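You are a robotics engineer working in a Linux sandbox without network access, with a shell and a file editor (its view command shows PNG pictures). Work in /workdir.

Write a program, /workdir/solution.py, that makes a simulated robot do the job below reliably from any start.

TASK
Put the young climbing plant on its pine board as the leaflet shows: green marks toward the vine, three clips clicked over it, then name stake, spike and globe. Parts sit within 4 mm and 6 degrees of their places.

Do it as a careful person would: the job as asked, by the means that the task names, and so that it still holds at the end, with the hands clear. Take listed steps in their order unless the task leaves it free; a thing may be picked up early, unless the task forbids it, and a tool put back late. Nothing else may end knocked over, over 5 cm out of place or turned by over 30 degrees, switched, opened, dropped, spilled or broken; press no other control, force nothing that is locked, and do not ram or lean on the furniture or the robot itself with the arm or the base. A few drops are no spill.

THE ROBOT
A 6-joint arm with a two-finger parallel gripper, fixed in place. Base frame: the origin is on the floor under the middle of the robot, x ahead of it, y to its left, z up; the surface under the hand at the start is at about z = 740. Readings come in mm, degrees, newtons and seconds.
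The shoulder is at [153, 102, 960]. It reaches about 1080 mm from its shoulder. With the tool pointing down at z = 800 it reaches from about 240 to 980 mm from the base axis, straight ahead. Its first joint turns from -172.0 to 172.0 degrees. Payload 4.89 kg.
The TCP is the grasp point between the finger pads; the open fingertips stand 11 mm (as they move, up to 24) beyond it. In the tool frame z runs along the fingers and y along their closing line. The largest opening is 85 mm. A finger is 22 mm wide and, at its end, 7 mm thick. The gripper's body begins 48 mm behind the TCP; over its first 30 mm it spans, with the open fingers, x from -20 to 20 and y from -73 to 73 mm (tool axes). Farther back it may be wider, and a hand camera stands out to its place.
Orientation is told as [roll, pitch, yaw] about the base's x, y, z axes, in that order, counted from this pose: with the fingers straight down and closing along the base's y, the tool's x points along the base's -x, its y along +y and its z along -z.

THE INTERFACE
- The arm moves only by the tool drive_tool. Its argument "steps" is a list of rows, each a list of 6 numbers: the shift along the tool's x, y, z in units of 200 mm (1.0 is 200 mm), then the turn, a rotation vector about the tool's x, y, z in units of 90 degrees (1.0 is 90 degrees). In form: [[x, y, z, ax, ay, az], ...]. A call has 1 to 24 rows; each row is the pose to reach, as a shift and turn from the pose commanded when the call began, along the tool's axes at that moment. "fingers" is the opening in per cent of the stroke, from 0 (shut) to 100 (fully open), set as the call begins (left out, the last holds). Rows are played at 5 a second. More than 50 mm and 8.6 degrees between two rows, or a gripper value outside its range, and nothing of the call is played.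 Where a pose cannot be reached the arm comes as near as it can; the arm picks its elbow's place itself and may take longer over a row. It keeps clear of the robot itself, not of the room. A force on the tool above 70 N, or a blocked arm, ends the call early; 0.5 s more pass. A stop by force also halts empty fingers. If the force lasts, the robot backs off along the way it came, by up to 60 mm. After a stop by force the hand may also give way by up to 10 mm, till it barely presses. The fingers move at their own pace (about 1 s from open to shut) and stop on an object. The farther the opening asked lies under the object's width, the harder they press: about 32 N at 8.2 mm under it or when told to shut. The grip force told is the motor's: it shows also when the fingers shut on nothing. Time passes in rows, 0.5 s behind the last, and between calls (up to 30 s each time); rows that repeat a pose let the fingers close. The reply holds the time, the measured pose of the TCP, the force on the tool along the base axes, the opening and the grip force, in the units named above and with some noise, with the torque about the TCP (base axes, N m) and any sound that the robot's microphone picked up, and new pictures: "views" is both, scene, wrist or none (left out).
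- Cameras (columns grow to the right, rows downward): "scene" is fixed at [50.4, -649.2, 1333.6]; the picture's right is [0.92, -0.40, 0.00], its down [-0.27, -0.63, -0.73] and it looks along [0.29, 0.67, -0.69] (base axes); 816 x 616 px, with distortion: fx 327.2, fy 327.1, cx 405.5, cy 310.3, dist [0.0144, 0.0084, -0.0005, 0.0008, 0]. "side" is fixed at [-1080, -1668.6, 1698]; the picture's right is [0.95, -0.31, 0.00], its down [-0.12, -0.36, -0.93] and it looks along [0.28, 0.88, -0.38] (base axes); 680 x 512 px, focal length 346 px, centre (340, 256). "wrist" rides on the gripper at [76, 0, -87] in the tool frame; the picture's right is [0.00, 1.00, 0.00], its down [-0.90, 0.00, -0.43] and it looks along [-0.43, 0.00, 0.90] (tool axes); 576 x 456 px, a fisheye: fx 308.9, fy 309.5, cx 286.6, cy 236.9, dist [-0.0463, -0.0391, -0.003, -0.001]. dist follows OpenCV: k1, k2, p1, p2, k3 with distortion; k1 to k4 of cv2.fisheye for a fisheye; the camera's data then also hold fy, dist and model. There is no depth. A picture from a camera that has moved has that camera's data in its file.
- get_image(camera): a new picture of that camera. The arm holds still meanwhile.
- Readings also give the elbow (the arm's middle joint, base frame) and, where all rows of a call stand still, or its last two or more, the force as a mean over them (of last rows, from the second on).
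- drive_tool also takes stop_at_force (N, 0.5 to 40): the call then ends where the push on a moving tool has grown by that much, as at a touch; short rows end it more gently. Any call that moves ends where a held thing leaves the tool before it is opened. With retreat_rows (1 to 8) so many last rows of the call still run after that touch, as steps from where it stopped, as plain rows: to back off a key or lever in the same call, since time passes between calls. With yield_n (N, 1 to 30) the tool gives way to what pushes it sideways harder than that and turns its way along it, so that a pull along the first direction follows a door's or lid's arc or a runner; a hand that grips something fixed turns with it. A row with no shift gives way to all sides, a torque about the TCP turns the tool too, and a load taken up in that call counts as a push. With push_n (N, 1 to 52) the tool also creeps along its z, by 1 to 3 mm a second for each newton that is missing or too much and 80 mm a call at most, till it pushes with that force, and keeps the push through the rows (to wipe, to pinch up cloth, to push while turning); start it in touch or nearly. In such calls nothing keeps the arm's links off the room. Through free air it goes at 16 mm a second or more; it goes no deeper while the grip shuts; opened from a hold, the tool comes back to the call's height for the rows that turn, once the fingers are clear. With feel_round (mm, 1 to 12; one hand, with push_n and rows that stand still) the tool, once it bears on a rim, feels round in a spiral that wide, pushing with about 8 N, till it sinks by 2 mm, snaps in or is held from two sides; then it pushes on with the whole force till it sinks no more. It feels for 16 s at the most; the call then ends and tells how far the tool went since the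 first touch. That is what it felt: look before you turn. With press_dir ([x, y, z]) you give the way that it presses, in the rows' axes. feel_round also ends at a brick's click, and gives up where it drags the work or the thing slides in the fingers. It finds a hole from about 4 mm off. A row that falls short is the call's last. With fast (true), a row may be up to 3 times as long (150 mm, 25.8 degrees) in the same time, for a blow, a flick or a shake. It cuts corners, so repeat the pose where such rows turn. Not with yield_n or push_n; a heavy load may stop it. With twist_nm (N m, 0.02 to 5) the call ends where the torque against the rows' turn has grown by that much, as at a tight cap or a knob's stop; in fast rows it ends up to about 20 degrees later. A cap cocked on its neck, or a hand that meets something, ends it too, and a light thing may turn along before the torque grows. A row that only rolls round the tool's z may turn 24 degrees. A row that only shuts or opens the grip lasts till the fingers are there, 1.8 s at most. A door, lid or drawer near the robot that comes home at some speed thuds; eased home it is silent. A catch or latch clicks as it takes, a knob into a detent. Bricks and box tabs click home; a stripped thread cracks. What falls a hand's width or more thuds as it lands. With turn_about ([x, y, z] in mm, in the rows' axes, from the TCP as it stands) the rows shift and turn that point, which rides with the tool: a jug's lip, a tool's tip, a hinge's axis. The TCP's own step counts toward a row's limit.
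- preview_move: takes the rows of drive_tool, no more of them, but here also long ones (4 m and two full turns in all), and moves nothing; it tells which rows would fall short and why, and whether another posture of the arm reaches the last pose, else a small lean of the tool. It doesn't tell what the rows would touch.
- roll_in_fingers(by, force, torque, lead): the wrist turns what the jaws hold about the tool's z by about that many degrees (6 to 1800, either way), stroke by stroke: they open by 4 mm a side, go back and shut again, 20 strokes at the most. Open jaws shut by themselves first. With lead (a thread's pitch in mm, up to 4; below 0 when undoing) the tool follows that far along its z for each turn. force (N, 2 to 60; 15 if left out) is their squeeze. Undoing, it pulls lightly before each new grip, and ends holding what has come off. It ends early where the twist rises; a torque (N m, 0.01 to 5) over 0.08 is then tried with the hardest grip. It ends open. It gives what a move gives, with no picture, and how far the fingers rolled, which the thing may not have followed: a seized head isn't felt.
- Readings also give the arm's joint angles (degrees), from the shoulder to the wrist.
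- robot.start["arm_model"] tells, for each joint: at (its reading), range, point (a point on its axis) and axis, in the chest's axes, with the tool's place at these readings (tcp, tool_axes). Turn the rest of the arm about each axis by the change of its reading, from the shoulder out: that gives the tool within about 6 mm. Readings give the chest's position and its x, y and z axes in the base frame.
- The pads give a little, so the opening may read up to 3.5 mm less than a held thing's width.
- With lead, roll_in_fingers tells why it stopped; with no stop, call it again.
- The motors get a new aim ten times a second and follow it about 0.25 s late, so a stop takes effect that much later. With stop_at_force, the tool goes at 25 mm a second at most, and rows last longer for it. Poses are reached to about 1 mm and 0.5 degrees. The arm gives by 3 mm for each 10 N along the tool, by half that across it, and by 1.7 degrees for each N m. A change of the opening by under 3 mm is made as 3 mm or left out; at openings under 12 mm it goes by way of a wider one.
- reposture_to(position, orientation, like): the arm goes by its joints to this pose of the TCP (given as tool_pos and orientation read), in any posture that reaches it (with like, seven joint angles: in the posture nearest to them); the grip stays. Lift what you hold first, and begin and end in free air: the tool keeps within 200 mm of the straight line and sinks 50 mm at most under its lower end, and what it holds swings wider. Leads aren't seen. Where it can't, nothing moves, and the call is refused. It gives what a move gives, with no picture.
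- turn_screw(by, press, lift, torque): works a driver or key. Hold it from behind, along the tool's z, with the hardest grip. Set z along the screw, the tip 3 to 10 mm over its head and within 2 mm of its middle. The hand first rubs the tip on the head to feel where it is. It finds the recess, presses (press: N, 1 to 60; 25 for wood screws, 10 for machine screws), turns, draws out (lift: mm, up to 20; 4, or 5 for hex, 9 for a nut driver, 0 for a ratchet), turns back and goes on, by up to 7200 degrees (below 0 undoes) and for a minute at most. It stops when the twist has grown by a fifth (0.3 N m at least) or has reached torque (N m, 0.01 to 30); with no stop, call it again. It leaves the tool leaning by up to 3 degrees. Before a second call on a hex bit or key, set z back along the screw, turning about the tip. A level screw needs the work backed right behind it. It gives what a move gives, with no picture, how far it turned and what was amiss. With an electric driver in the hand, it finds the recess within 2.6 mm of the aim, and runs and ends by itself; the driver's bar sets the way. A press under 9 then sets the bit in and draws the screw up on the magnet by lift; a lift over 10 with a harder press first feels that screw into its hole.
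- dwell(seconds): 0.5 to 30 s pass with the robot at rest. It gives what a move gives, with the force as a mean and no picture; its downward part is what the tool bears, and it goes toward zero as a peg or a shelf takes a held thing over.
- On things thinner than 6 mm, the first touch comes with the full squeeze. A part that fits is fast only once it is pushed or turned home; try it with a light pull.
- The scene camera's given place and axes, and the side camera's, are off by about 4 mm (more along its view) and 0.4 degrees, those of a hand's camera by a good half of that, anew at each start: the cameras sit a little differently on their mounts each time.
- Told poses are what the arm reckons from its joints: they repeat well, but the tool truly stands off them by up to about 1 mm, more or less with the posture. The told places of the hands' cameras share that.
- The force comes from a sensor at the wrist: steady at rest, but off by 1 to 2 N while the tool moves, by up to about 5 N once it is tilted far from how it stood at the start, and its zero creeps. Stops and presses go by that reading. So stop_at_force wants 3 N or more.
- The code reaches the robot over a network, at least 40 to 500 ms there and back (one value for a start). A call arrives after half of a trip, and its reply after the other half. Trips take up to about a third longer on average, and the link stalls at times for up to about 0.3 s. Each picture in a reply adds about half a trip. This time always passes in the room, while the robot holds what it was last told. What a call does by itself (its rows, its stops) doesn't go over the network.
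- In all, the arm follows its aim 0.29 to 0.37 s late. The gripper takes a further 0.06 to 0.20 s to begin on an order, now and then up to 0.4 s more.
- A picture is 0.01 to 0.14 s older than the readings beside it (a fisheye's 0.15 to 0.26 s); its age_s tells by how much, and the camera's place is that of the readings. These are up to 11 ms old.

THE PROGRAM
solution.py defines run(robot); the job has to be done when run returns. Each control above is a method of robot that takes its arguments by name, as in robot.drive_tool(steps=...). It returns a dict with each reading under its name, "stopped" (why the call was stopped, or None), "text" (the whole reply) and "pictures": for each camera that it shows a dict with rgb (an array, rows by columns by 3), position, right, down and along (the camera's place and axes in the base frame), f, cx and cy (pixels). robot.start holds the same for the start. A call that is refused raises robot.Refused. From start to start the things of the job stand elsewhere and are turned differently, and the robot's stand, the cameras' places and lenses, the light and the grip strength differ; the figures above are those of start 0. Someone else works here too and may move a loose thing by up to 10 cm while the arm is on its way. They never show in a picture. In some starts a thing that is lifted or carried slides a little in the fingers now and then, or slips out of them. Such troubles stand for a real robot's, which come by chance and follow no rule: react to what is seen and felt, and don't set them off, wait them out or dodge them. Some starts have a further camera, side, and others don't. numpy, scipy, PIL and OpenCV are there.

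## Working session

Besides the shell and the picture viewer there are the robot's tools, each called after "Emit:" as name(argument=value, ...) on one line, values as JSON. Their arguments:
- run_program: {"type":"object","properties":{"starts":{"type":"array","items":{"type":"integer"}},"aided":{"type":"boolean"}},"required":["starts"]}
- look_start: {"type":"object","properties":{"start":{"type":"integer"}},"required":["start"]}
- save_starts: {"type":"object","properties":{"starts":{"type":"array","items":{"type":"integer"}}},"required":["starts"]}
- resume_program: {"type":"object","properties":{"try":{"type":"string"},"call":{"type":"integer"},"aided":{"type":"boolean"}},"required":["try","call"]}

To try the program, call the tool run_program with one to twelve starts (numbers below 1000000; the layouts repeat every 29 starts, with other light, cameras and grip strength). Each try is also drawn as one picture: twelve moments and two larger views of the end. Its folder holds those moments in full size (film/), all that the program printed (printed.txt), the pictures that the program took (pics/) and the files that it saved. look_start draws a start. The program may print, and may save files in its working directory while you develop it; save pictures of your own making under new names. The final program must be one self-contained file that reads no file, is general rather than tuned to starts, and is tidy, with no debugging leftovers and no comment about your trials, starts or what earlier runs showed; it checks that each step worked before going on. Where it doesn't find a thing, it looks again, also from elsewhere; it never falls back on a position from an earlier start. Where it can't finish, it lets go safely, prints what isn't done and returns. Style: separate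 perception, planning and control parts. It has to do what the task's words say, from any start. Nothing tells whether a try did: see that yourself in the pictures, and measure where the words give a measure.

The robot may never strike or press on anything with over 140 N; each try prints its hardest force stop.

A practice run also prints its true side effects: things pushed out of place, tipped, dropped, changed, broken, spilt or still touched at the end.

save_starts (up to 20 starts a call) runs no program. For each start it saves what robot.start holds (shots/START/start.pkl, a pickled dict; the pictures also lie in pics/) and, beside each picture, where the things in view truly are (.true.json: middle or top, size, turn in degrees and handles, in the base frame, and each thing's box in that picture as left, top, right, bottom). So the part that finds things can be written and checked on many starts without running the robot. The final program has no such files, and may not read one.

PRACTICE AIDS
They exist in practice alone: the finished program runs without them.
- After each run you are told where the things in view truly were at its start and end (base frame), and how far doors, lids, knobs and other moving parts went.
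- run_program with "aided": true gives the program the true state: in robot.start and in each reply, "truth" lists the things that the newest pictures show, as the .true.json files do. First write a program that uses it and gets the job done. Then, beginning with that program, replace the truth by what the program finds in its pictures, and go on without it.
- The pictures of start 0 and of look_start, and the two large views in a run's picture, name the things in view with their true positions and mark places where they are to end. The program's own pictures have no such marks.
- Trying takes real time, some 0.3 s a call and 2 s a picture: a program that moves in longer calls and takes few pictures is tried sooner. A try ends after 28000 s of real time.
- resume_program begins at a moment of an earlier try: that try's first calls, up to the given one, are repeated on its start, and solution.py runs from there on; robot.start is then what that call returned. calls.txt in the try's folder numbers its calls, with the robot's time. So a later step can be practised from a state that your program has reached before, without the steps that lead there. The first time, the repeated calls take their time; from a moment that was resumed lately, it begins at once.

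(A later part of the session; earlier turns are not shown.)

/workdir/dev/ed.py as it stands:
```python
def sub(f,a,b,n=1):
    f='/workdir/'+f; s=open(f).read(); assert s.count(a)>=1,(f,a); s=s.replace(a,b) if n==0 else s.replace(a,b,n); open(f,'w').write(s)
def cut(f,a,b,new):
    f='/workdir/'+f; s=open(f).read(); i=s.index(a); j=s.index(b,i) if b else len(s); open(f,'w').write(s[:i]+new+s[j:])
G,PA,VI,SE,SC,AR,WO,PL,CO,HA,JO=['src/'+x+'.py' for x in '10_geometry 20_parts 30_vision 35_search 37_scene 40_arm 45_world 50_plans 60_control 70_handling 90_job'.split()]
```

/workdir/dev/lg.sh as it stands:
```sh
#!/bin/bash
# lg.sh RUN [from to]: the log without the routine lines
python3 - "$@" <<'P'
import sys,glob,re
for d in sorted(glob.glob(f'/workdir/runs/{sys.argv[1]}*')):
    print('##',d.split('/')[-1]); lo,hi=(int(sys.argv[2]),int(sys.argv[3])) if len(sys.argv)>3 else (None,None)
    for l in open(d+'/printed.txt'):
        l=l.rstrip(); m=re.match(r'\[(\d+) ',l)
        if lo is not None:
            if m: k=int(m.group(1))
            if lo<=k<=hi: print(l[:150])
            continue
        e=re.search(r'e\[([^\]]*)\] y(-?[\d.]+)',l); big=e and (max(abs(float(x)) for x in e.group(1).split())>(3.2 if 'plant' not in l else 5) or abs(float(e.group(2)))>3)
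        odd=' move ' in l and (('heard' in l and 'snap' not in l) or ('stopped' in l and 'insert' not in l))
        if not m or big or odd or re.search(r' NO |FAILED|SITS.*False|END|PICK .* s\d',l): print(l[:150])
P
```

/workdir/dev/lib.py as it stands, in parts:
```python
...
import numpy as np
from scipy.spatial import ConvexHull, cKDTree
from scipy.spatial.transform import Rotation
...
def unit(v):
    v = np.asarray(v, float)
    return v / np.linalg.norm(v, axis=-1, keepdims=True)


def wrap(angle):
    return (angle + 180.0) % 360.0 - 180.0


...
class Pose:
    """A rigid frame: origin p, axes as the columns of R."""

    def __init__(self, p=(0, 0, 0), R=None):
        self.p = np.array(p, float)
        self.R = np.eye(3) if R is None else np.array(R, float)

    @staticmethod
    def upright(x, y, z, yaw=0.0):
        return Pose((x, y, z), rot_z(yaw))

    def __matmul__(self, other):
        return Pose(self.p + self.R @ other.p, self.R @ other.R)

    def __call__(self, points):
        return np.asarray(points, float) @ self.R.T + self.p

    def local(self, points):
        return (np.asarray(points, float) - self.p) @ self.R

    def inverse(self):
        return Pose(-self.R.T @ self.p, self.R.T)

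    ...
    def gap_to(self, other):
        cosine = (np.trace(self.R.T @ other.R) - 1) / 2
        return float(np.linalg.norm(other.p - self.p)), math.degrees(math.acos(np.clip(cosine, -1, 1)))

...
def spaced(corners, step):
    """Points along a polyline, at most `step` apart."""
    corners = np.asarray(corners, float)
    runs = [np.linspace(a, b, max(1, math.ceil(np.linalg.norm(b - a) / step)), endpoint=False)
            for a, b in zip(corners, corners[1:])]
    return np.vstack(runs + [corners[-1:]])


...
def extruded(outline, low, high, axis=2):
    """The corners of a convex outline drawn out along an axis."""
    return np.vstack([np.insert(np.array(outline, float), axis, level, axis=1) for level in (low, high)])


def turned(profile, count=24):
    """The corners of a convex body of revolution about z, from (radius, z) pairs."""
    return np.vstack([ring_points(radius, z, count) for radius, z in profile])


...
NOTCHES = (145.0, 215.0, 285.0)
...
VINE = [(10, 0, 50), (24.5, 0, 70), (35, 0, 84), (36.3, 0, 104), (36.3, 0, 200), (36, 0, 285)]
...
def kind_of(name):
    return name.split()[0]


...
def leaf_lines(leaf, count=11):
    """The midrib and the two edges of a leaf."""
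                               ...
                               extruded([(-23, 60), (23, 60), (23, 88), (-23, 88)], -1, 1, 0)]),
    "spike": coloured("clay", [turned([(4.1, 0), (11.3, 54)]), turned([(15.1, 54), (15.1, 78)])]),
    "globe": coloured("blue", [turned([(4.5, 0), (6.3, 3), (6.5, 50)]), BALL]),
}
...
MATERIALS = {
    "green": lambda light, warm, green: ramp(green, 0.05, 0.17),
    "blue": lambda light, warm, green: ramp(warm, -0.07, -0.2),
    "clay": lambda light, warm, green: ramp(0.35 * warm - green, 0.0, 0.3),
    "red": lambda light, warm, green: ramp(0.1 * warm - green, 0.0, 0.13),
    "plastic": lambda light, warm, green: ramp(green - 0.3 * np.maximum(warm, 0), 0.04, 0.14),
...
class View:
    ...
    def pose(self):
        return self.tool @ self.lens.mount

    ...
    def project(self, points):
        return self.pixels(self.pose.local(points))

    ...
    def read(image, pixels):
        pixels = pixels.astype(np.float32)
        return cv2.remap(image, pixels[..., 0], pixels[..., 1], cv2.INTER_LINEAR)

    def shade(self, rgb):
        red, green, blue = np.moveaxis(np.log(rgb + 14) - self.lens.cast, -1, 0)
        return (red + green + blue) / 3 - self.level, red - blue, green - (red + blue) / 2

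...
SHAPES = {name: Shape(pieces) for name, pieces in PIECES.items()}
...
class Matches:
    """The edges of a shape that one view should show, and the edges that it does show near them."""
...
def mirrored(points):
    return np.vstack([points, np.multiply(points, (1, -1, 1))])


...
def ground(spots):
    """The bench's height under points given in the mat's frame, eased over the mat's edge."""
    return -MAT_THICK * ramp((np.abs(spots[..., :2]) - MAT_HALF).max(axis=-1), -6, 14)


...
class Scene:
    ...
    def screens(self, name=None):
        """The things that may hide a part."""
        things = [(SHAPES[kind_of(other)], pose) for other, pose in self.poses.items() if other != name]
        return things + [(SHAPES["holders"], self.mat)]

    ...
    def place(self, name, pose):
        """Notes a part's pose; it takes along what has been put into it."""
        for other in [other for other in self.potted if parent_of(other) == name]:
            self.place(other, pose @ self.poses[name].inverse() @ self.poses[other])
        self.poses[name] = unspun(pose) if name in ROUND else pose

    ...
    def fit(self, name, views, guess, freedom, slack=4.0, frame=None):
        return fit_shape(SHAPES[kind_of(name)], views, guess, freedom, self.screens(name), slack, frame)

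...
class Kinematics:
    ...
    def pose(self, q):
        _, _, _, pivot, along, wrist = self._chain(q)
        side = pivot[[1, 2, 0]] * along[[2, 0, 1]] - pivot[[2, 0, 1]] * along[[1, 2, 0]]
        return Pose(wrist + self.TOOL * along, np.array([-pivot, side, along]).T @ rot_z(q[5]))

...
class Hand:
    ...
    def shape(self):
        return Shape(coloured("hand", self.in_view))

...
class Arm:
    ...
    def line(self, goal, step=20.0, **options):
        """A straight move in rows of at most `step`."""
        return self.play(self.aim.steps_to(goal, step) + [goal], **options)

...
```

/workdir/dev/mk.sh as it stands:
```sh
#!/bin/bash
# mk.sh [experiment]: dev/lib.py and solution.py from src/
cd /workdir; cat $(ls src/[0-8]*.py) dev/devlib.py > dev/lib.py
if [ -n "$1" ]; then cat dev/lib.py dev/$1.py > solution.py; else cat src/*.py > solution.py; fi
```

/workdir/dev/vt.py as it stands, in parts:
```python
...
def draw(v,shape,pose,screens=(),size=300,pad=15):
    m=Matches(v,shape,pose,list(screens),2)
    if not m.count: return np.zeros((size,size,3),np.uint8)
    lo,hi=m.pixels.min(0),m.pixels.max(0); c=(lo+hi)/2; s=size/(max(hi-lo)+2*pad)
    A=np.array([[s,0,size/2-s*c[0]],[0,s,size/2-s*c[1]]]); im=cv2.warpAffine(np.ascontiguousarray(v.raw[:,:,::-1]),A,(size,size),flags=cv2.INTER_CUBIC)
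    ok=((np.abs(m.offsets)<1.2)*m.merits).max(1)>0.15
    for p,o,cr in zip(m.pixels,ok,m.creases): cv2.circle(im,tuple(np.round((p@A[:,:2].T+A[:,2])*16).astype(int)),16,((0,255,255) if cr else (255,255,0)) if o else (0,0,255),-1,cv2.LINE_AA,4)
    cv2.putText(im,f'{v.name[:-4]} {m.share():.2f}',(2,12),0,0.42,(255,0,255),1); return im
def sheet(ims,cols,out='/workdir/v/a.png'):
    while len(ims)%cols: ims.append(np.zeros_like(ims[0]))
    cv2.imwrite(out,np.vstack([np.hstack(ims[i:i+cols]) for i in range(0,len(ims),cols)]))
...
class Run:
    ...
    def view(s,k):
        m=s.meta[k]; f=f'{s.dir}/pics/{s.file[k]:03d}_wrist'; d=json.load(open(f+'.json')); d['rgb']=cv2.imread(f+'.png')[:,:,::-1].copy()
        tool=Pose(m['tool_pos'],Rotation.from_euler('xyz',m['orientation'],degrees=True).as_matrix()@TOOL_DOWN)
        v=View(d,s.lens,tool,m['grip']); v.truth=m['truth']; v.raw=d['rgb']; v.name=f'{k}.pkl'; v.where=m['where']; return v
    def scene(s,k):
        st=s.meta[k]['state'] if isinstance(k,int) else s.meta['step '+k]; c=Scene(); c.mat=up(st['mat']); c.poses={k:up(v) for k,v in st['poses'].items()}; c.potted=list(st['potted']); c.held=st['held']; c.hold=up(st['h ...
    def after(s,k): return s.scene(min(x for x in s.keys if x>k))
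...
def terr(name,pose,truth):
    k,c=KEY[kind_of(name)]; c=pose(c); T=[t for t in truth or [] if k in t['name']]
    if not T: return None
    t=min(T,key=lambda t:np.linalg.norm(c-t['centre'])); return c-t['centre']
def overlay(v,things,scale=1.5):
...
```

View /workdir/v/a.png

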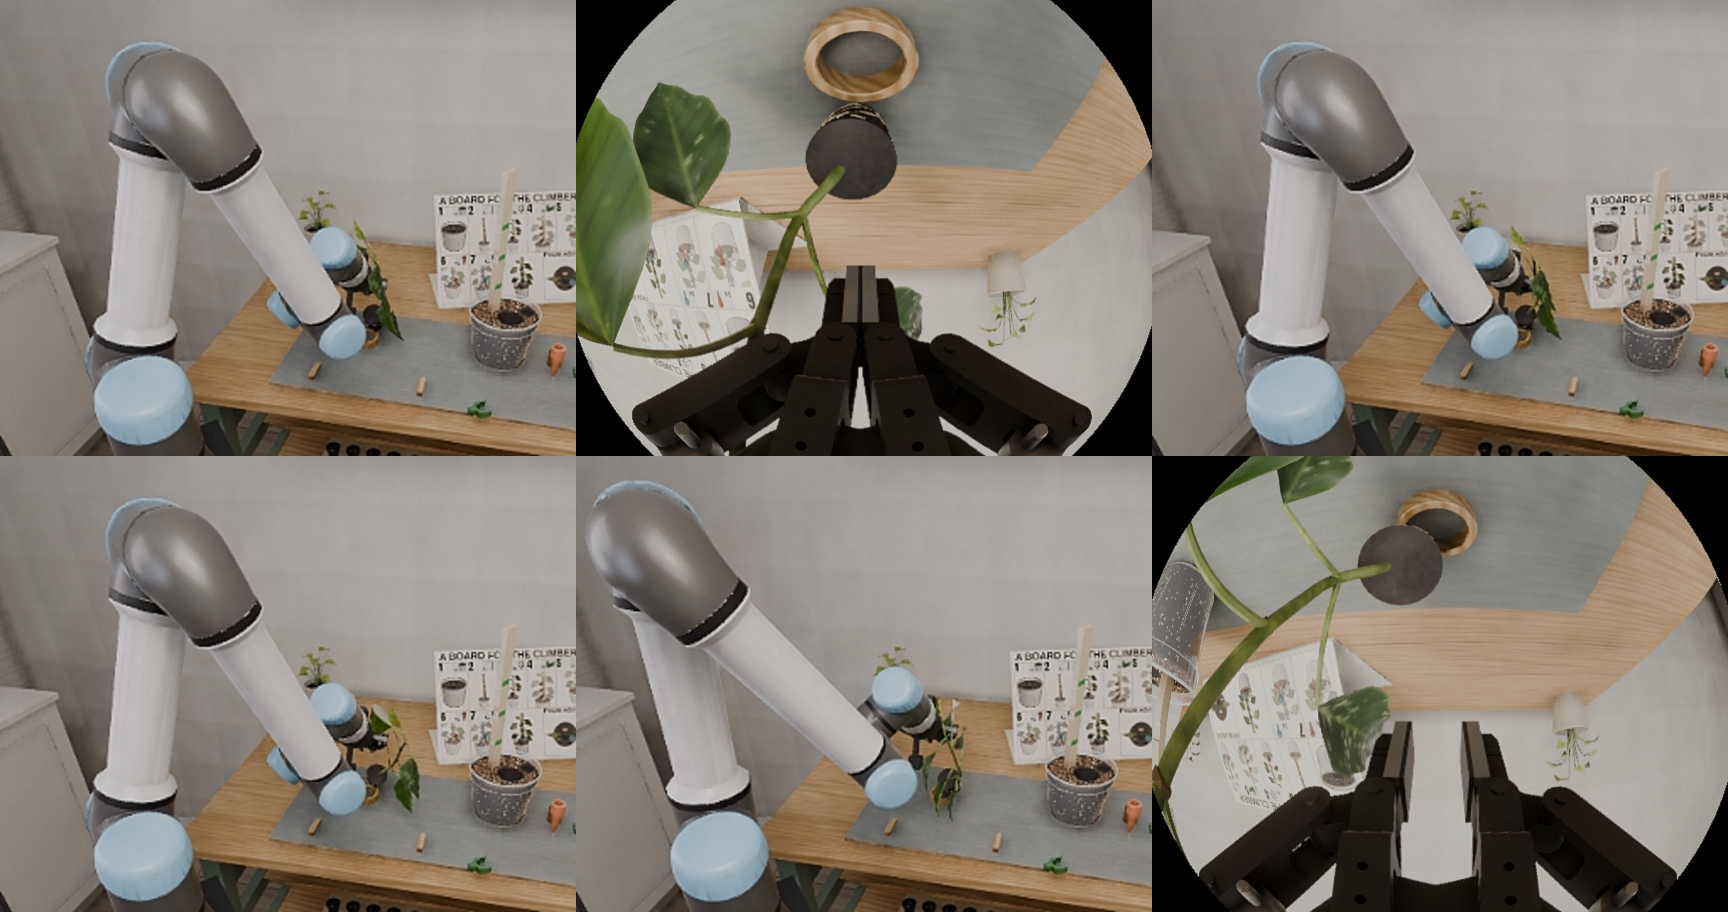

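```bash
cd /workdir; dev/lg.sh 034_start2 325 392 | cut -c1-135; cd dev; python3 - <<'E'
from vt import *
r=Run('034_start2'); ims=[]
for k in (370,374,386):
    v=r.view(k); s=r.after(k); things=[(SHAPES[kind_of(n)],s.poses[n]) for n in ('pot','spike','board')]+[(SHAPES['globe'],v.tool@s.hold)]
    ims.append(overlay(v,things,1.3))
r=Run('034_start5')
v=r.view(194); s=r.after(194); ims.append(overlay(v,[(SHAPES['clip'],s.poses['clip 3'])],1.3))
sheet(ims,2)
E
```

```text
## 034_start2
[328 751s]  move line<pick<pick F [ 0.  -0.4  0.4] w 48.1 g 0.0 p [581.5, -163.8, 830.6]
[329 754s]  move grip<pick<pick F [-0.2 -0.7  0.1] w 29.9 g 22.0 p [581.5, -163.7, 830.6]
[331 757s] weigh spike ok 0.94/185 e[ 0.3 -1.  -1. ] y0.0 t2/0 d [ 0.5 -0.3  1.  -0.1  1.5  0.8] pick<pick
[334 768s] weigh spike ok 0.87/184 e[ 0.2  2.  -1.4] y0.0 t0/2 d [ 0.5 -0.3  1.  -0.1  1.5  0.8] insert<seat
[334 768s] track pot ok 0.8/112 e[-0.2  1.8  0.1] y0.3 t0/0 sight_seat<insert
[341 777s] weigh spike ok 0.9/186 e[ 1.   1.9 -0.6] y0.0 t0/2 d [ 0.5 -0.3  1.  -0.1  1.5  0.8] insert<seat
[341 777s] track pot ok 0.82/136 e[-0.3  1.9  0.2] y0.3 t0/0 sight_seat<insert
[345 784s]  move line<insert<seat F [ 0.3 -1.3 -1.4] w 29.9 g 21.8 p [810.1, -122.0, 926.9]
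[346 787s]  move line<insert<seat F [ 0.4 -1.3 -1.3] w 29.9 g 21.0 p [809.8, -121.5, 899.7]
[347 789s]  move grip<release<insert F [ 0.6 -1.1 -1.1] w 38.0 g 0.1 p [809.9, -121.5, 899.7]
[349 791s] track pot ok 0.67/92 e[-0.1  1.9  0.2] y0.5 t0/0 sits<seat
[349 791s] track spike ok 0.84/74 e[ 0.6  1.  -2.5] y0.0 t0/0 sits<seat
[349 791s] SITS spike True [2.2 0. ]
[349 791s] ===== globe cpu 114
[351 795s] track globe ok 0.99/140 e[-1.5 -0.4  0.1] y0.0 t0/0 locate<take
[351 795s] PICK globe 0 tilt 0 room 16
[352 798s]  move grip<travel<pick F [-0.4 -0.5 -1.2] w 66.3 g 0.0 p [859.8, -208.0, 904.3]
[354 802s] track globe ok 0.92/180 e[-0.7 -0.  -0.8] y0.0 t0/0 pick<pick
[358 809s]  move line<pick<pick F [ 0.9 -1.9 -1.4] w 66.3 g 0.0 p [887.0, -195.0, 825.1]
[359 812s]  move grip<pick<pick F [ 0.9 -1.9 -1.4] w 47.6 g 17.1 p [886.9, -195.1, 825.4]
[361 814s] weigh globe ok 0.75/249 e[-0.1  0.4 -1.3] y0.0 t2/0 d [-1.  -0.5 -0.  -0.4  1.9  0. ] pick<pick
[363 817s] weigh globe ok 0.83/252 e[-0.2  0.8 -1.2] y0.0 t0/2 d [-1.  -0.5 -0.  -0.4  1.9  0. ] insert<seat
[363 817s] track pot ok 0.73/72 e[-0.1  3.1  0.2] y1.1 t0/0 sight_seat<insert
[363 817s] track spike ok 0.96/68 e[ 1.1  2.6 -2. ] y0.0 t0/0 sight_seat<insert
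[370 827s] weigh globe ok 0.76/252 e[-0.1  0.9 -0.8] y0.0 t12/14 d [-1.2  0.1 -0.1  0.1  2.3 -0. ] insert<seat
[370 827s] track pot ok 0.92/67 e[-0.9  3.9  0.3] y1.0 t0/0 sight_seat<insert
[370 827s] track spike ok 0.98/64 e[ 0.6  3.2 -1.7] y0.0 t0/0 sight_seat<insert
[372 831s]  move line<insert<seat F [ 0.6 -2.2 -0.7] w 47.6 g 17.0 p [805.6, -130.1, 952.8] stopped in row 4: the force on the tool cha
[374 832s] weigh globe ok 0.76/249 e[ 0.   1.5 -0.3] y0.0 t12/14 d [-1.2  0.1 -0.1  0.1  2.3 -0. ] insert<seat
[374 832s] track pot ok 0.95/56 e[0.1 4.  0.5] y1.3 t0/0 sight_seat<insert
[374 832s] track spike ok 0.96/64 e[ 1.4  3.9 -1.6] y0.0 t0/0 sight_seat<insert
[378 839s]  move line<insert<seat F [ 0.8 -2.5 -0.8] w 47.6 g 17.3 p [807.4, -128.7, 953.7] stopped in row 4: the force on the tool cha
[380 840s] weigh globe ok 0.78/249 e[-0.4  0.8 -0.3] y0.0 t11/14 d [-1.2  0.1 -0.1  0.1  2.3 -0. ] insert<seat
[380 840s] track pot ok 0.85/63 e[-0.1  3.8  0.5] y1.3 t0/0 sight_seat<insert
[380 840s] track spike ok 0.95/63 e[ 1.7  4.  -1.8] y0.0 t0/0 sight_seat<insert
[384 847s]  move line<insert<seat F [ 0.4 -2.7 -0.7] w 47.6 g 17.4 p [806.5, -130.2, 952.7] stopped in row 5: the force on the tool cha
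[386 848s] weigh globe ok 0.77/249 e[-0.1  1.  -1.5] y0.0 t12/16 d [-1.2  0.1 -0.1  0.1  2.3 -0. ] insert<seat
[386 848s] track pot ok 0.9/66 e[1.3 1.8 0.5] y1.1 t0/0 sight_seat<insert
[386 848s] track spike ok 0.9/68 e[ 3.8  2.3 -2.2] y0.0 t0/0 sight_seat<insert
[390 854s]  move line<insert<seat F [ 1.5 -2.8 -0.2] w 47.6 g 17.3 p [806.8, -128.4, 953.2] stopped in row 3: the force on the tool cha
[392 856s] weigh globe ok 0.76/250 e[ 0.   0.2 -0.7] y0.0 t11/16 d [-1.2  0.1 -0.1  0.1  2.3 -0. ] insert<seat
[392 856s] track pot NO 0.81/80 e[1.3 1.8 0.5] y1.1 t0/0 sight_seat<insert
[392 856s] track spike ok 0.91/69 e[ 3.7  2.5 -2. ] y0.0 t0/0 sight_seat<insert
```

View /workdir/v/a.png

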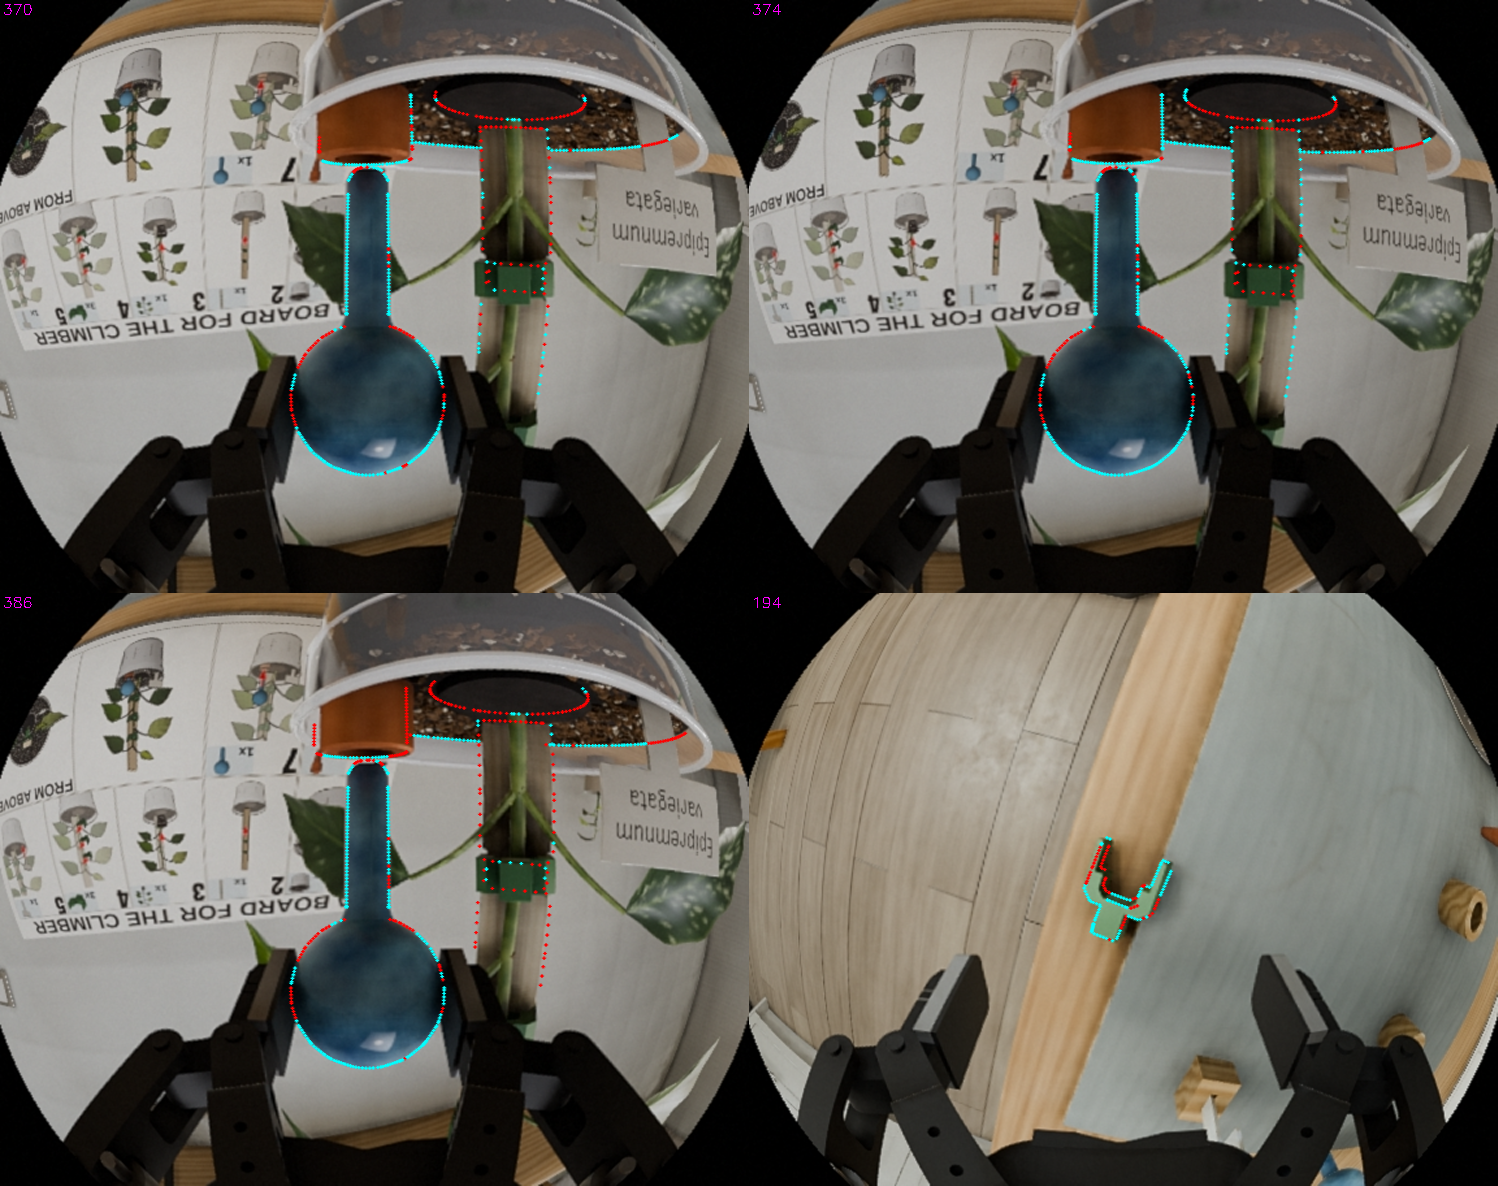

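```bash
cd /workdir
cd dev; python3 - <<'E'
from vt import *
r=Run('034_start2'); ims=[]
# rectified picture of the held globe and spike in their own frames
for k,n in ((361,'globe'),(363,'globe'),(331,'spike')):
    v=r.view(k); s=r.scene(k); P=v.tool@(r.scene(361).hold if n=='globe' else s.hold)
    eye=P.local(v.pose.p); d=unit([eye[0],eye[1],0]); side=np.cross(Z,d)
    u,z=np.meshgrid(np.arange(-30,30,0.125),np.arange(102,-6,-0.125)); pts=P(u[...,None]*side+z[...,None]*Z)
    im=v.read(np.ascontiguousarray(v.raw[:,:,::-1]),v.project(pts)).copy()
    for zz in range(0,101,10): cv2.line(im,(0,int((102-zz)*8)),(20,int((102-zz)*8)),(0,0,255)); cv2.putText(im,str(zz),(22,int((102-zz)*8)),0,0.4,(0,0,255))
    m=Matches(v,SHAPES[n],P,[],2)
    for p in m.points:
        t=(0-eye@d)/((p-eye)@d); q=eye+t*(p-eye); cv2.circle(im,(int((q@side+30)*8),int((102-q[2])*8)),1,(0,255,255),-1)
    ims.append(im); print(eye)
sheet(ims,3)
im=cv2.imread('/workdir/runs/034_start2/film.png'); import glob; print(glob.glob('/workdir/runs/034_start2/film/*')[:20])
E
```

```text
[-122.16    1.51   49.19]
[-122.16    1.51   49.19]
[-127.18    1.51   89.58]
['/workdir/runs/034_start2/film/02_100s.png', '/workdir/runs/034_start2/film/05_228s.png', '/workdir/runs/034_start2/film/03_138s.png', '/workdir/runs/034_start2/film/01_60s.png', '/workdir/runs/034_start2/film/06_317s.png', '/workdir/runs/034_start2/film/08_495s.png', '/workdir/runs/034_start2/film/04_180s.png', '/workdir/runs/034_start2/film/00_0s.png', '/workdir/runs/034_start2/film/07_399s.png', '/workdir/runs/034_start2/film/11_947s.png', '/workdir/runs/034_start2/film/10_837s.png', '/workdir/runs/034_start2/film/09_612s.png']
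```

View /workdir/v/a.png

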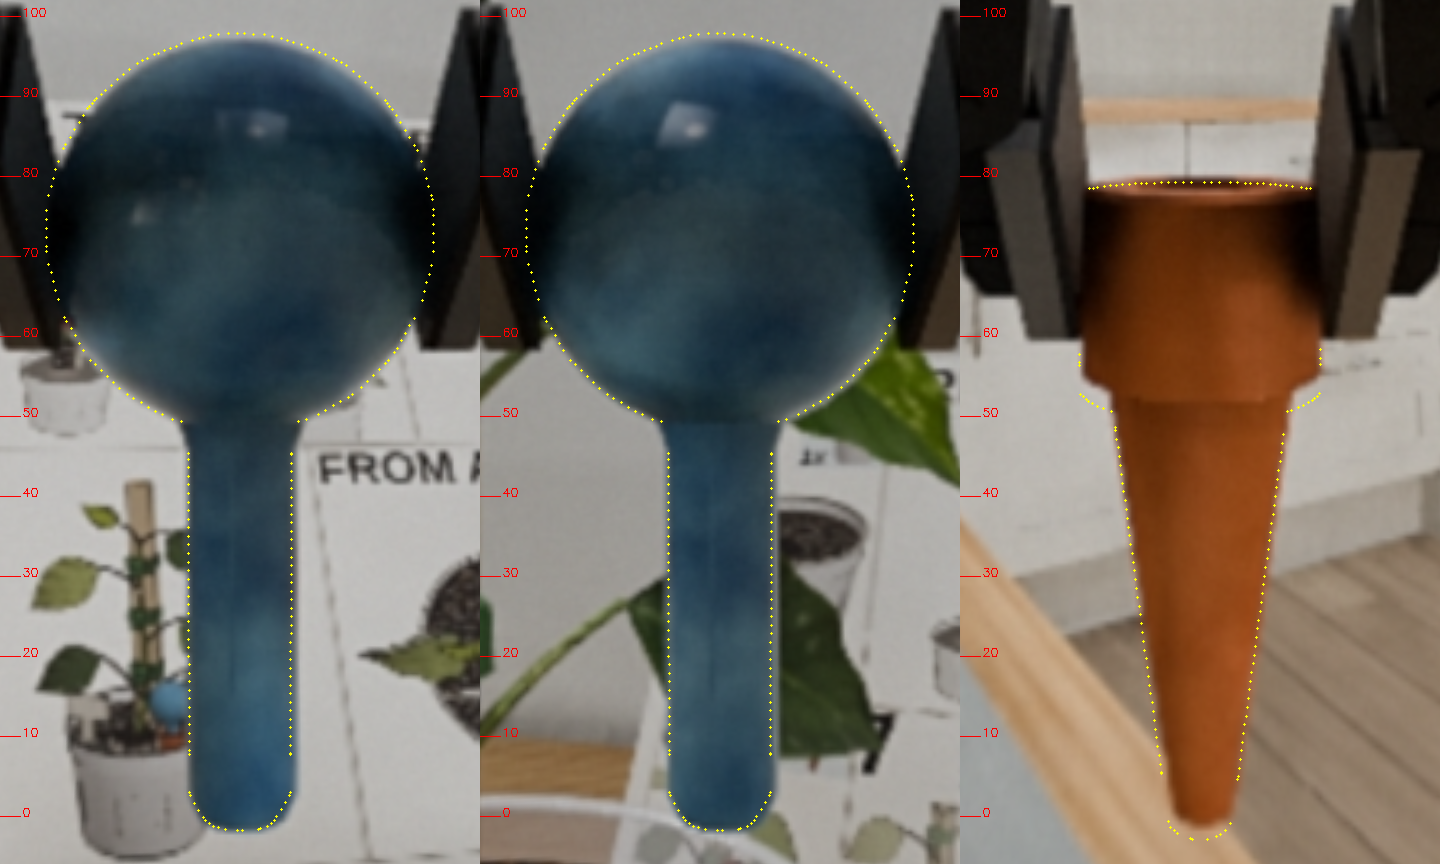

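```bash
cd /workdir/dev; python3 - <<'E'
from ed import *
sub(PA,'turned([(4.1, 0), (11.3, 54)]), turned([(15.1, 54), (15.1, 78)])','turned([(3.5, 0), (4.3, 2), (11.5, 56)]), turned([(14, 55.5), (15, 57), (15, 77), (14, 78)])')
sub(PA,'turned([(4.5, 0), (6.3, 3), (6.5, 50)])','turned([(4.5, 0), (6.5, 3), (6.7, 50)])')
E
./mk.sh; cat > t37.py <<'E'
from vt import *
import collections
res=collections.defaultdict(list)
for name in ('034_start2','034_start3','034_start5'):
    r=Run(name)
    for k in r.keys:
        m=r.meta[k]; s=r.scene(k)
        if 'plant' not in s.potted or not any(w in m['where'] for w in ('insert','sits','click')): continue
        t=[t for t in m['truth'] if 'nursery' in t['name']]
        if not t: continue
        v=r.view(k); true=Pose.upright(*t[0]['centre'][:2],749,t[0]['yaw']+90)
        if s.held: v.screens.append((SHAPES[kind_of(s.held)],v.tool@s.hold))
        cm=terr(s.held,v.tool@r.after(k).hold,m['truth']) if s.held and r.after(k).held else None
        tag=(kind_of(s.held or 'none'),m['where'].split('<')[0])
        for j,pr in enumerate([(1.5,1.5,0.1,.02,.02,.4),(0.5,0.5,0.4,.02,.02,.3),(0.25,0.25,0.25,.02,.02,.2)]):
            f=s.fit('pot',[v],true,pr,3.0); d=true.local(f.pose.p); res[tag,j].append(np.r_[d,wrap(f.pose.yaw-true.yaw),f.share,f.count])
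        if cm is not None: res[tag,9].append(cm@true.R)
for k in sorted(res): a=np.array(res[k]); print(k,len(a),'mean',a.mean(0),'sd',a.std(0)[:4])
E
python3 t37.py
```

```text
(('clip', 'insert'), 0) 14 mean [  0.64   0.18  -0.08   0.     0.87 178.93] sd [0.57 0.37 0.04 0.21]
(('clip', 'insert'), 1) 14 mean [  0.72   0.17  -0.21   0.01   0.87 178.  ] sd [0.46 0.36 0.15 0.18]
(('clip', 'insert'), 2) 14 mean [  0.43   0.16  -0.05   0.     0.87 178.86] sd [0.33 0.32 0.17 0.14]
(('clip', 'insert'), 9) 14 mean [-0.42 -0.2  -0.9 ] sd [0.65 0.29 0.31]
(('clip', 'is_home'), 0) 7 mean [  0.62   0.35  -0.05   0.17   0.89 181.86] sd [0.46 0.36 0.06 0.09]
(('clip', 'is_home'), 1) 7 mean [  0.62   0.34  -0.08   0.16   0.89 182.29] sd [0.4  0.35 0.18 0.09]
(('clip', 'is_home'), 2) 7 mean [  0.46   0.31   0.01   0.12   0.89 184.14] sd [0.3  0.32 0.19 0.07]
(('globe', 'insert'), 0) 8 mean [ 2.68  0.61  0.1   0.13  0.86 64.62] sd [0.51 0.33 0.04 0.14]
(('globe', 'insert'), 1) 8 mean [ 0.89  0.33  0.51 -0.06  0.85 69.38] sd [0.21 0.16 0.09 0.08]
(('globe', 'insert'), 2) 8 mean [ 0.43  0.27  0.59 -0.07  0.84 71.12] sd [0.16 0.14 0.09 0.04]
(('globe', 'insert'), 9) 8 mean [ 1.01  0.12 -0.66] sd [0.47 0.25 0.44]
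(('none', 'click'), 0) 7 mean [ -1.48  -0.97   0.05   0.12   0.86 136.86] sd [0.51 0.8  0.1  0.18]
(('none', 'click'), 1) 7 mean [ -0.76  -0.32   0.35   0.19   0.85 141.  ] sd [0.39 0.25 0.36 0.08]
(('none', 'click'), 2) 7 mean [ -0.52  -0.1    0.43   0.13   0.84 141.43] sd [0.33 0.23 0.33 0.03]
(('none', 'look_at'), 0) 1 mean [  1.16   0.97  -0.07   0.1    0.81 158.  ] sd [0. 0. 0. 0.]
(('none', 'look_at'), 1) 1 mean [  1.06   0.88  -0.06   0.07   0.81 158.  ] sd [0. 0. 0. 0.]
(('none', 'look_at'), 2) 1 mean [  0.57   0.58   0.2   -0.     0.79 160.  ] sd [0. 0. 0. 0.]
(('none', 'sits'), 0) 12 mean [  0.77   0.22  -0.06   0.08   0.86 170.92] sd [0.59 0.41 0.06 0.17]
(('none', 'sits'), 1) 12 mean [  0.75   0.22  -0.11   0.06   0.86 171.75] sd [0.38 0.41 0.22 0.15]
(('none', 'sits'), 2) 12 mean [  0.45   0.2    0.03   0.03   0.86 174.08] sd [0.26 0.37 0.23 0.11]
(('spike', 'insert'), 0) 2 mean [  1.39   0.57  -0.07   0.27   0.81 131.5 ] sd [0.1  0.03 0.01 0.06]
(('spike', 'insert'), 1) 2 mean [  1.37   0.53  -0.12   0.24   0.81 132.  ] sd [0.04 0.   0.06 0.03]
(('spike', 'insert'), 2) 2 mean [  0.93   0.52   0.11   0.16   0.8  134.5 ] sd [0.1  0.03 0.01 0.01]
(('spike', 'insert'), 9) 1 mean [ 1.98  0.03 -1.38] sd [0. 0. 0.]
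(('stake', 'insert'), 0) 2 mean [  1.36   0.92  -0.17   0.2    0.83 172.  ] sd [0.08 0.03 0.07 0.  ]
(('stake', 'insert'), 1) 2 mean [  1.52   0.79  -0.36   0.19   0.83 170.5 ] sd [0.21 0.01 0.15 0.01]
(('stake', 'insert'), 2) 2 mean [  0.97   0.79  -0.12   0.15   0.83 174.  ] sd [0.21 0.02 0.14 0.01]
(('stake', 'insert'), 9) 1 mean [ 2.62  0.48 -1.65] sd [0. 0. 0.]
```

```bash
cd /workdir/dev; cat > ../src/36_volume.py <<'E'


# What a part looks like in any pose: a material, and points well inside the stretches that show it.
CORES = {
    "board": [("pale", mirrored([(0, 9, level) for level in range(12, 400, 20) if np.abs(np.subtract(NOTCHES, level)).min() > 10])),
              ("plastic", [(-6, side, notch) for notch in NOTCHES for side in (-6, 0, 6)])],
    "plant": [("dark", turned([(14, 12), (17, 30), (17, 45)], 4)),
              ("green", np.vstack([spaced(VINE[1:], 25.0)] + [line[[3, 5, 8]] * 0.7 + 0.3 * leaf_lines(leaf)[0][[3, 5, 8]]
                                                              for leaf in LEAVES for line in leaf_lines(leaf)[1:]]))],
    "clip": [("plastic", extruded(mirrored([(-19, 4, 0), (-11, 4, 0), (-5, 9, 0), (2, 14.5, 0), (11, 15, 0), (19, 15, 0)])[:, :2], -5, 5))],
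    "stake": [("pale", mirrored([(0, 20, 85), (0, 20, 63), (0, 7, 85), (0, 7, 63)] + [(0, 3, z) for z in (50, 35, 20, 6)]))],
    "spike": [("clay", turned([(1, 4), (4, 20), (7, 40), (12, 60), (12, 75)], 4))],
    "globe": [("blue", turned([(3, 4), (3, 20), (3, 38), (12, 57), (19, 72), (12, 87)], 4))],
}


class Volume:
    """A box of space, carved from several views into the spots that may hold a material."""

    def __init__(self, views, frame, low, high, step, things):
        self.views, self.frame, self.low, self.step, self.things = views, frame, np.array(low, float), step, things
        axes = [np.arange(a, b + step, step, dtype=np.float32) for a, b in zip(low, high)]
        self.size = np.array([len(axis) for axis in axes])
        self.spots = np.stack(np.meshgrid(*axes, indexing="ij"), axis=-1).reshape(self.size[0], -1, 3)

    def carve(self, material):
        """The spots that at least two views show in a material and no view, or one of many, shows otherwise."""
        seen, shown = np.zeros((2,) + self.spots.shape[:2], np.uint8)
        for view in self.views:
            eye = self.frame.inverse() @ view.pose
            local = (self.spots - eye.p.astype(np.float32)) @ eye.R.astype(np.float32)
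            pixels = view.pixels(local)
            blur = 2 * round(0.5 * self.step * view.focal[0] / np.median(local[::8, ::8, 2])) + 1
            likeness = cv2.dilate(MATERIALS[material](*view.shade(view.rgb)).astype(np.float32), np.ones((blur, blur)))
            visible = np.linalg.norm(local, axis=-1) < view.read(view.free_depth(self.things), pixels)
            seen += visible
            shown += visible & (view.read(likeness, pixels) > 0.45)
        return ((shown >= 2) & (shown >= seen - (seen > 3)) & (self.spots[..., 2] > ground(self.spots) - self.step)).reshape(self.size)

    def guesses(self, kind, count, random):
        """Poses of a part that fit into the carved spots, with their scores, best first."""
        solids = [self.carve(material) for material, _ in CORES[kind]]
        if not solids[0].any():
            return []
        fields = [ndimage.distance_transform_edt(~solid, self.step).astype(np.float32) if solid.any() else None for solid in solids]
        centre, reach = np.mean(CORES[kind][0][1], axis=0), SHAPES[kind].reach

        def costs(places, turns, cap):
            total = 0.0
            for field, (_, points) in zip(fields, CORES[kind]):
                if field is not None:
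                    spots = places[:, None] + np.einsum("nij,kj->nki", turns, np.subtract(points, centre))
                    gaps = ndimage.map_coordinates(field, np.moveaxis(spots - self.low, -1, 0) / self.step, order=1, cval=cap)
                    total = total + np.minimum(gaps, cap).mean(axis=1) / cap / len(fields)
            return total

        filled = self.spots.reshape(-1, 3)[solids[0].ravel()]
        places = filled[random.integers(len(filled), size=30000)].astype(float)
        turns = Rotation.random(len(places), random).as_matrix()
        for swing, keep in ((15, 1500), (12, 700), (9, 400), (7, 300), (5, 200), (4, 150), (3, 100), (2, 100)):
            cap = max(2.5 * self.step, reach * swing / 40)
            kept = np.argsort(costs(places, turns, cap))[:keep]
            places, turns = places[kept], turns[kept]
            least = costs(places, turns, cap)
            for _ in range(10):
                other_places = places + random.normal(size=places.shape) * max(reach * swing / 250, 0.7)
                other_turns = Rotation.from_rotvec(random.normal(size=places.shape) * swing * 0.6, degrees=True).as_matrix() @ turns
                other = costs(other_places, other_turns, cap)
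                better = other < least
                places[better], turns[better], least[better] = other_places[better], other_turns[better], other[better]
        options = []
        for k in np.argsort(least):
            pose = self.frame @ Pose(places[k], turns[k]) @ Pose(-centre)
            if len(options) < count and all(np.any(np.greater(pose.gap_to(other), (8, 12))) for _, other in options):
                options.append((1 - least[k], pose))
        return options
E
python3 - <<'E'
from ed import *
sub(G,'from scipy.spatial import C','from scipy import ndimage\nfrom scipy.spatial import C')
sub(VI,'''    @staticmethod
    def read(''','''    def free_depth(self, things):
        """For each pixel, how far one sees before a known thing is in the way."""
        depth = np.full(self.rgb.shape[:2], 9000, np.float32)
        pieces = [self.pose.local(place(corners)) for shape, place in things for corners in shape.corners]
        for local in sorted(pieces, key=lambda local: -np.linalg.norm(local, axis=1).max()):
            cv2.fillConvexPoly(depth, cv2.convexHull(self.pixels(local).astype(np.int32)), np.linalg.norm(local, axis=1).mean())
        return cv2.erode(depth, np.ones((3, 3))) * self.open_area

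    @staticmethod
    def read(''')
E
./mk.sh; cat > t38.py <<'E'
from vt import *
def test(run,name,keys,half,top,step,spot=None,show=0):
    r=Run(run); s=r.scene(keys[-1]); s.poses.pop(name,None); V=[r.view(k) for k in keys]; kind=kind_of(name); t=time.time()
    lo,hi=((-190,-560,-9),(260,560,top)) if spot is None else (np.r_[s.mat.local(spot)[:2]-half,-9],np.r_[s.mat.local(spot)[:2]+half,top])
    vol=Volume(V,s.mat,lo,hi,step,s.screens(name)); Gs=vol.guesses(kind,8,np.random.default_rng(0)); print(run,name,'t',round(time.time()-t,1),vol.size); out=[]
    for sc,g in Gs:
        f=s.fit(name,V,g,(8,8,8,8,8,8),7.0,Pose(g(SHAPES[kind].centre))); out.append(f); print('  %.2f share %.2f/%d'%(sc,f.share,f.count),terr(name,g,V[-1].truth),terr(name,f.pose,V[-1].truth),'tilt %.0f'%f.pose.tilt,np.array(g.gap_to(f.pose)))
    f=max(out,key=lambda f:f.share); print('  t',round(time.time()-t,1))
    return [draw(v,SHAPES[kind],f.pose,s.screens(name),380) for v in V[:4]]
if __name__=='__main__':
    ims=test('034_start1','plant',[89,91,93,95],0,300,6)
    ims+=test('034_start1','plant',[85,87,97,101],0,300,6)
    ims+=test('034_start3','clip 3',[186,188,282],70,60,2.5,(430,17,749))+[np.zeros((380,380,3),np.uint8)]
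    sheet(ims,4)
E
python3 t38.py
```

```text
034_start1 plant t 5.2 [ 76 188  53]
  0.95 share 0.90/554 [-1.78 -0.22 -4.19] [-1.03 -2.55 -0.12] tilt 54 [5.56 1.95]
  0.95 share 0.90/544 [-3.14 -1.2   2.57] [-2.84 -1.2   1.23] tilt 53 [8.74 2.73]
  0.94 share 0.90/543 [-3.72 -5.88  7.28] [-2.25 -1.59  0.64] tilt 53 [10.3   5.97]
  0.94 share 0.90/543 [ 2.78 -5.    3.08] [-2.93 -1.09  1.49] tilt 53 [7.22 1.52]
  0.94 share 0.90/539 [-2.28  2.71 -6.57] [-2.74 -0.89  0.82] tilt 53 [9.65 4.48]
  0.93 share 0.91/545 [ 0.32 -4.87  6.81] [-2.67 -1.33  1.31] tilt 53 [13.84  3.61]
  0.93 share 0.90/558 [ 0.89 -5.67 -1.64] [-1.3  -2.15 -0.09] tilt 54 [11.55  3.66]
  0.93 share 0.90/545 [-3.6  -6.82 11.88] [-2.38 -1.43  0.84] tilt 53 [19.74  7.24]
  t 9.0
034_start1 plant t 4.8 [ 76 188  53]
  0.95 share 0.86/673 [ 1.68 -1.51 -6.71] [-3.61  0.19  1.46] tilt 53 [6.01 4.6 ]
  0.95 share 0.86/674 [ 4.83  0.01 -7.3 ] [-3.44  0.07  1.47] tilt 53 [6.82 2.07]
  0.95 share 0.86/673 [-0.55 -3.81  3.88] [-3.54  0.09  1.48] tilt 53 [20.59  7.32]
  0.95 share 0.86/670 [ 0.55 -0.8  -0.9 ] [-3.66  0.13  1.53] tilt 53 [11.07  5.61]
  0.94 share 0.86/672 [ 2.81 -4.99 -4.84] [-3.59  0.1   1.48] tilt 53 [11.52  3.27]
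  0.94 share 0.86/671 [-2.59 -4.34  2.32] [-3.65  0.18  1.56] tilt 53 [11.78  4.41]
  0.93 share 0.86/673 [ 0.67 -0.17 -2.67] [-3.55  0.1   1.49] tilt 53 [5.12 5.33]
  0.93 share 0.86/674 [ 4.41 -5.79  3.11] [-3.47  0.08  1.49] tilt 53 [9.99 7.98]
  t 8.5
034_start3 clip 3 t 1.1 [57 57 29]
  1.00 share 0.89/368 [ 0.93 -0.12 -1.19] [-0.69 -0.51 -2.81] tilt 90 [2.32 7.49]
  1.00 share 0.88/371 [ 0.38 -1.78 -3.65] [-0.63 -0.53 -2.91] tilt 90 [1.77 4.82]
  1.00 share 0.63/339 [-5.3   1.28 -4.22] [-4.35  0.6  -3.94] tilt 89 [1.2  9.47]
  1.00 share 0.64/338 [-4.92  1.44 -4.02] [-4.29  0.73 -3.77] tilt 92 [ 0.98 10.95]
  1.00 share 0.63/304 [-4.8   2.2  -3.69] [-4.23  0.88 -4.06] tilt 92 [ 1.48 10.77]
  1.00 share 0.55/334 [ 0.54 -2.86  2.38] [-1.62 -0.43  1.99] tilt 89 [ 3.27 21.48]
  1.00 share 0.61/271 [-5.63  1.21 -2.98] [-4.03  1.5  -5.48] tilt 85 [2.99 5.8 ]
  1.00 share 0.89/371 [ 1.62 -0.88 -1.23] [-0.61 -0.54 -2.94] tilt 90 [ 2.82 16.31]
  t 3.2
```

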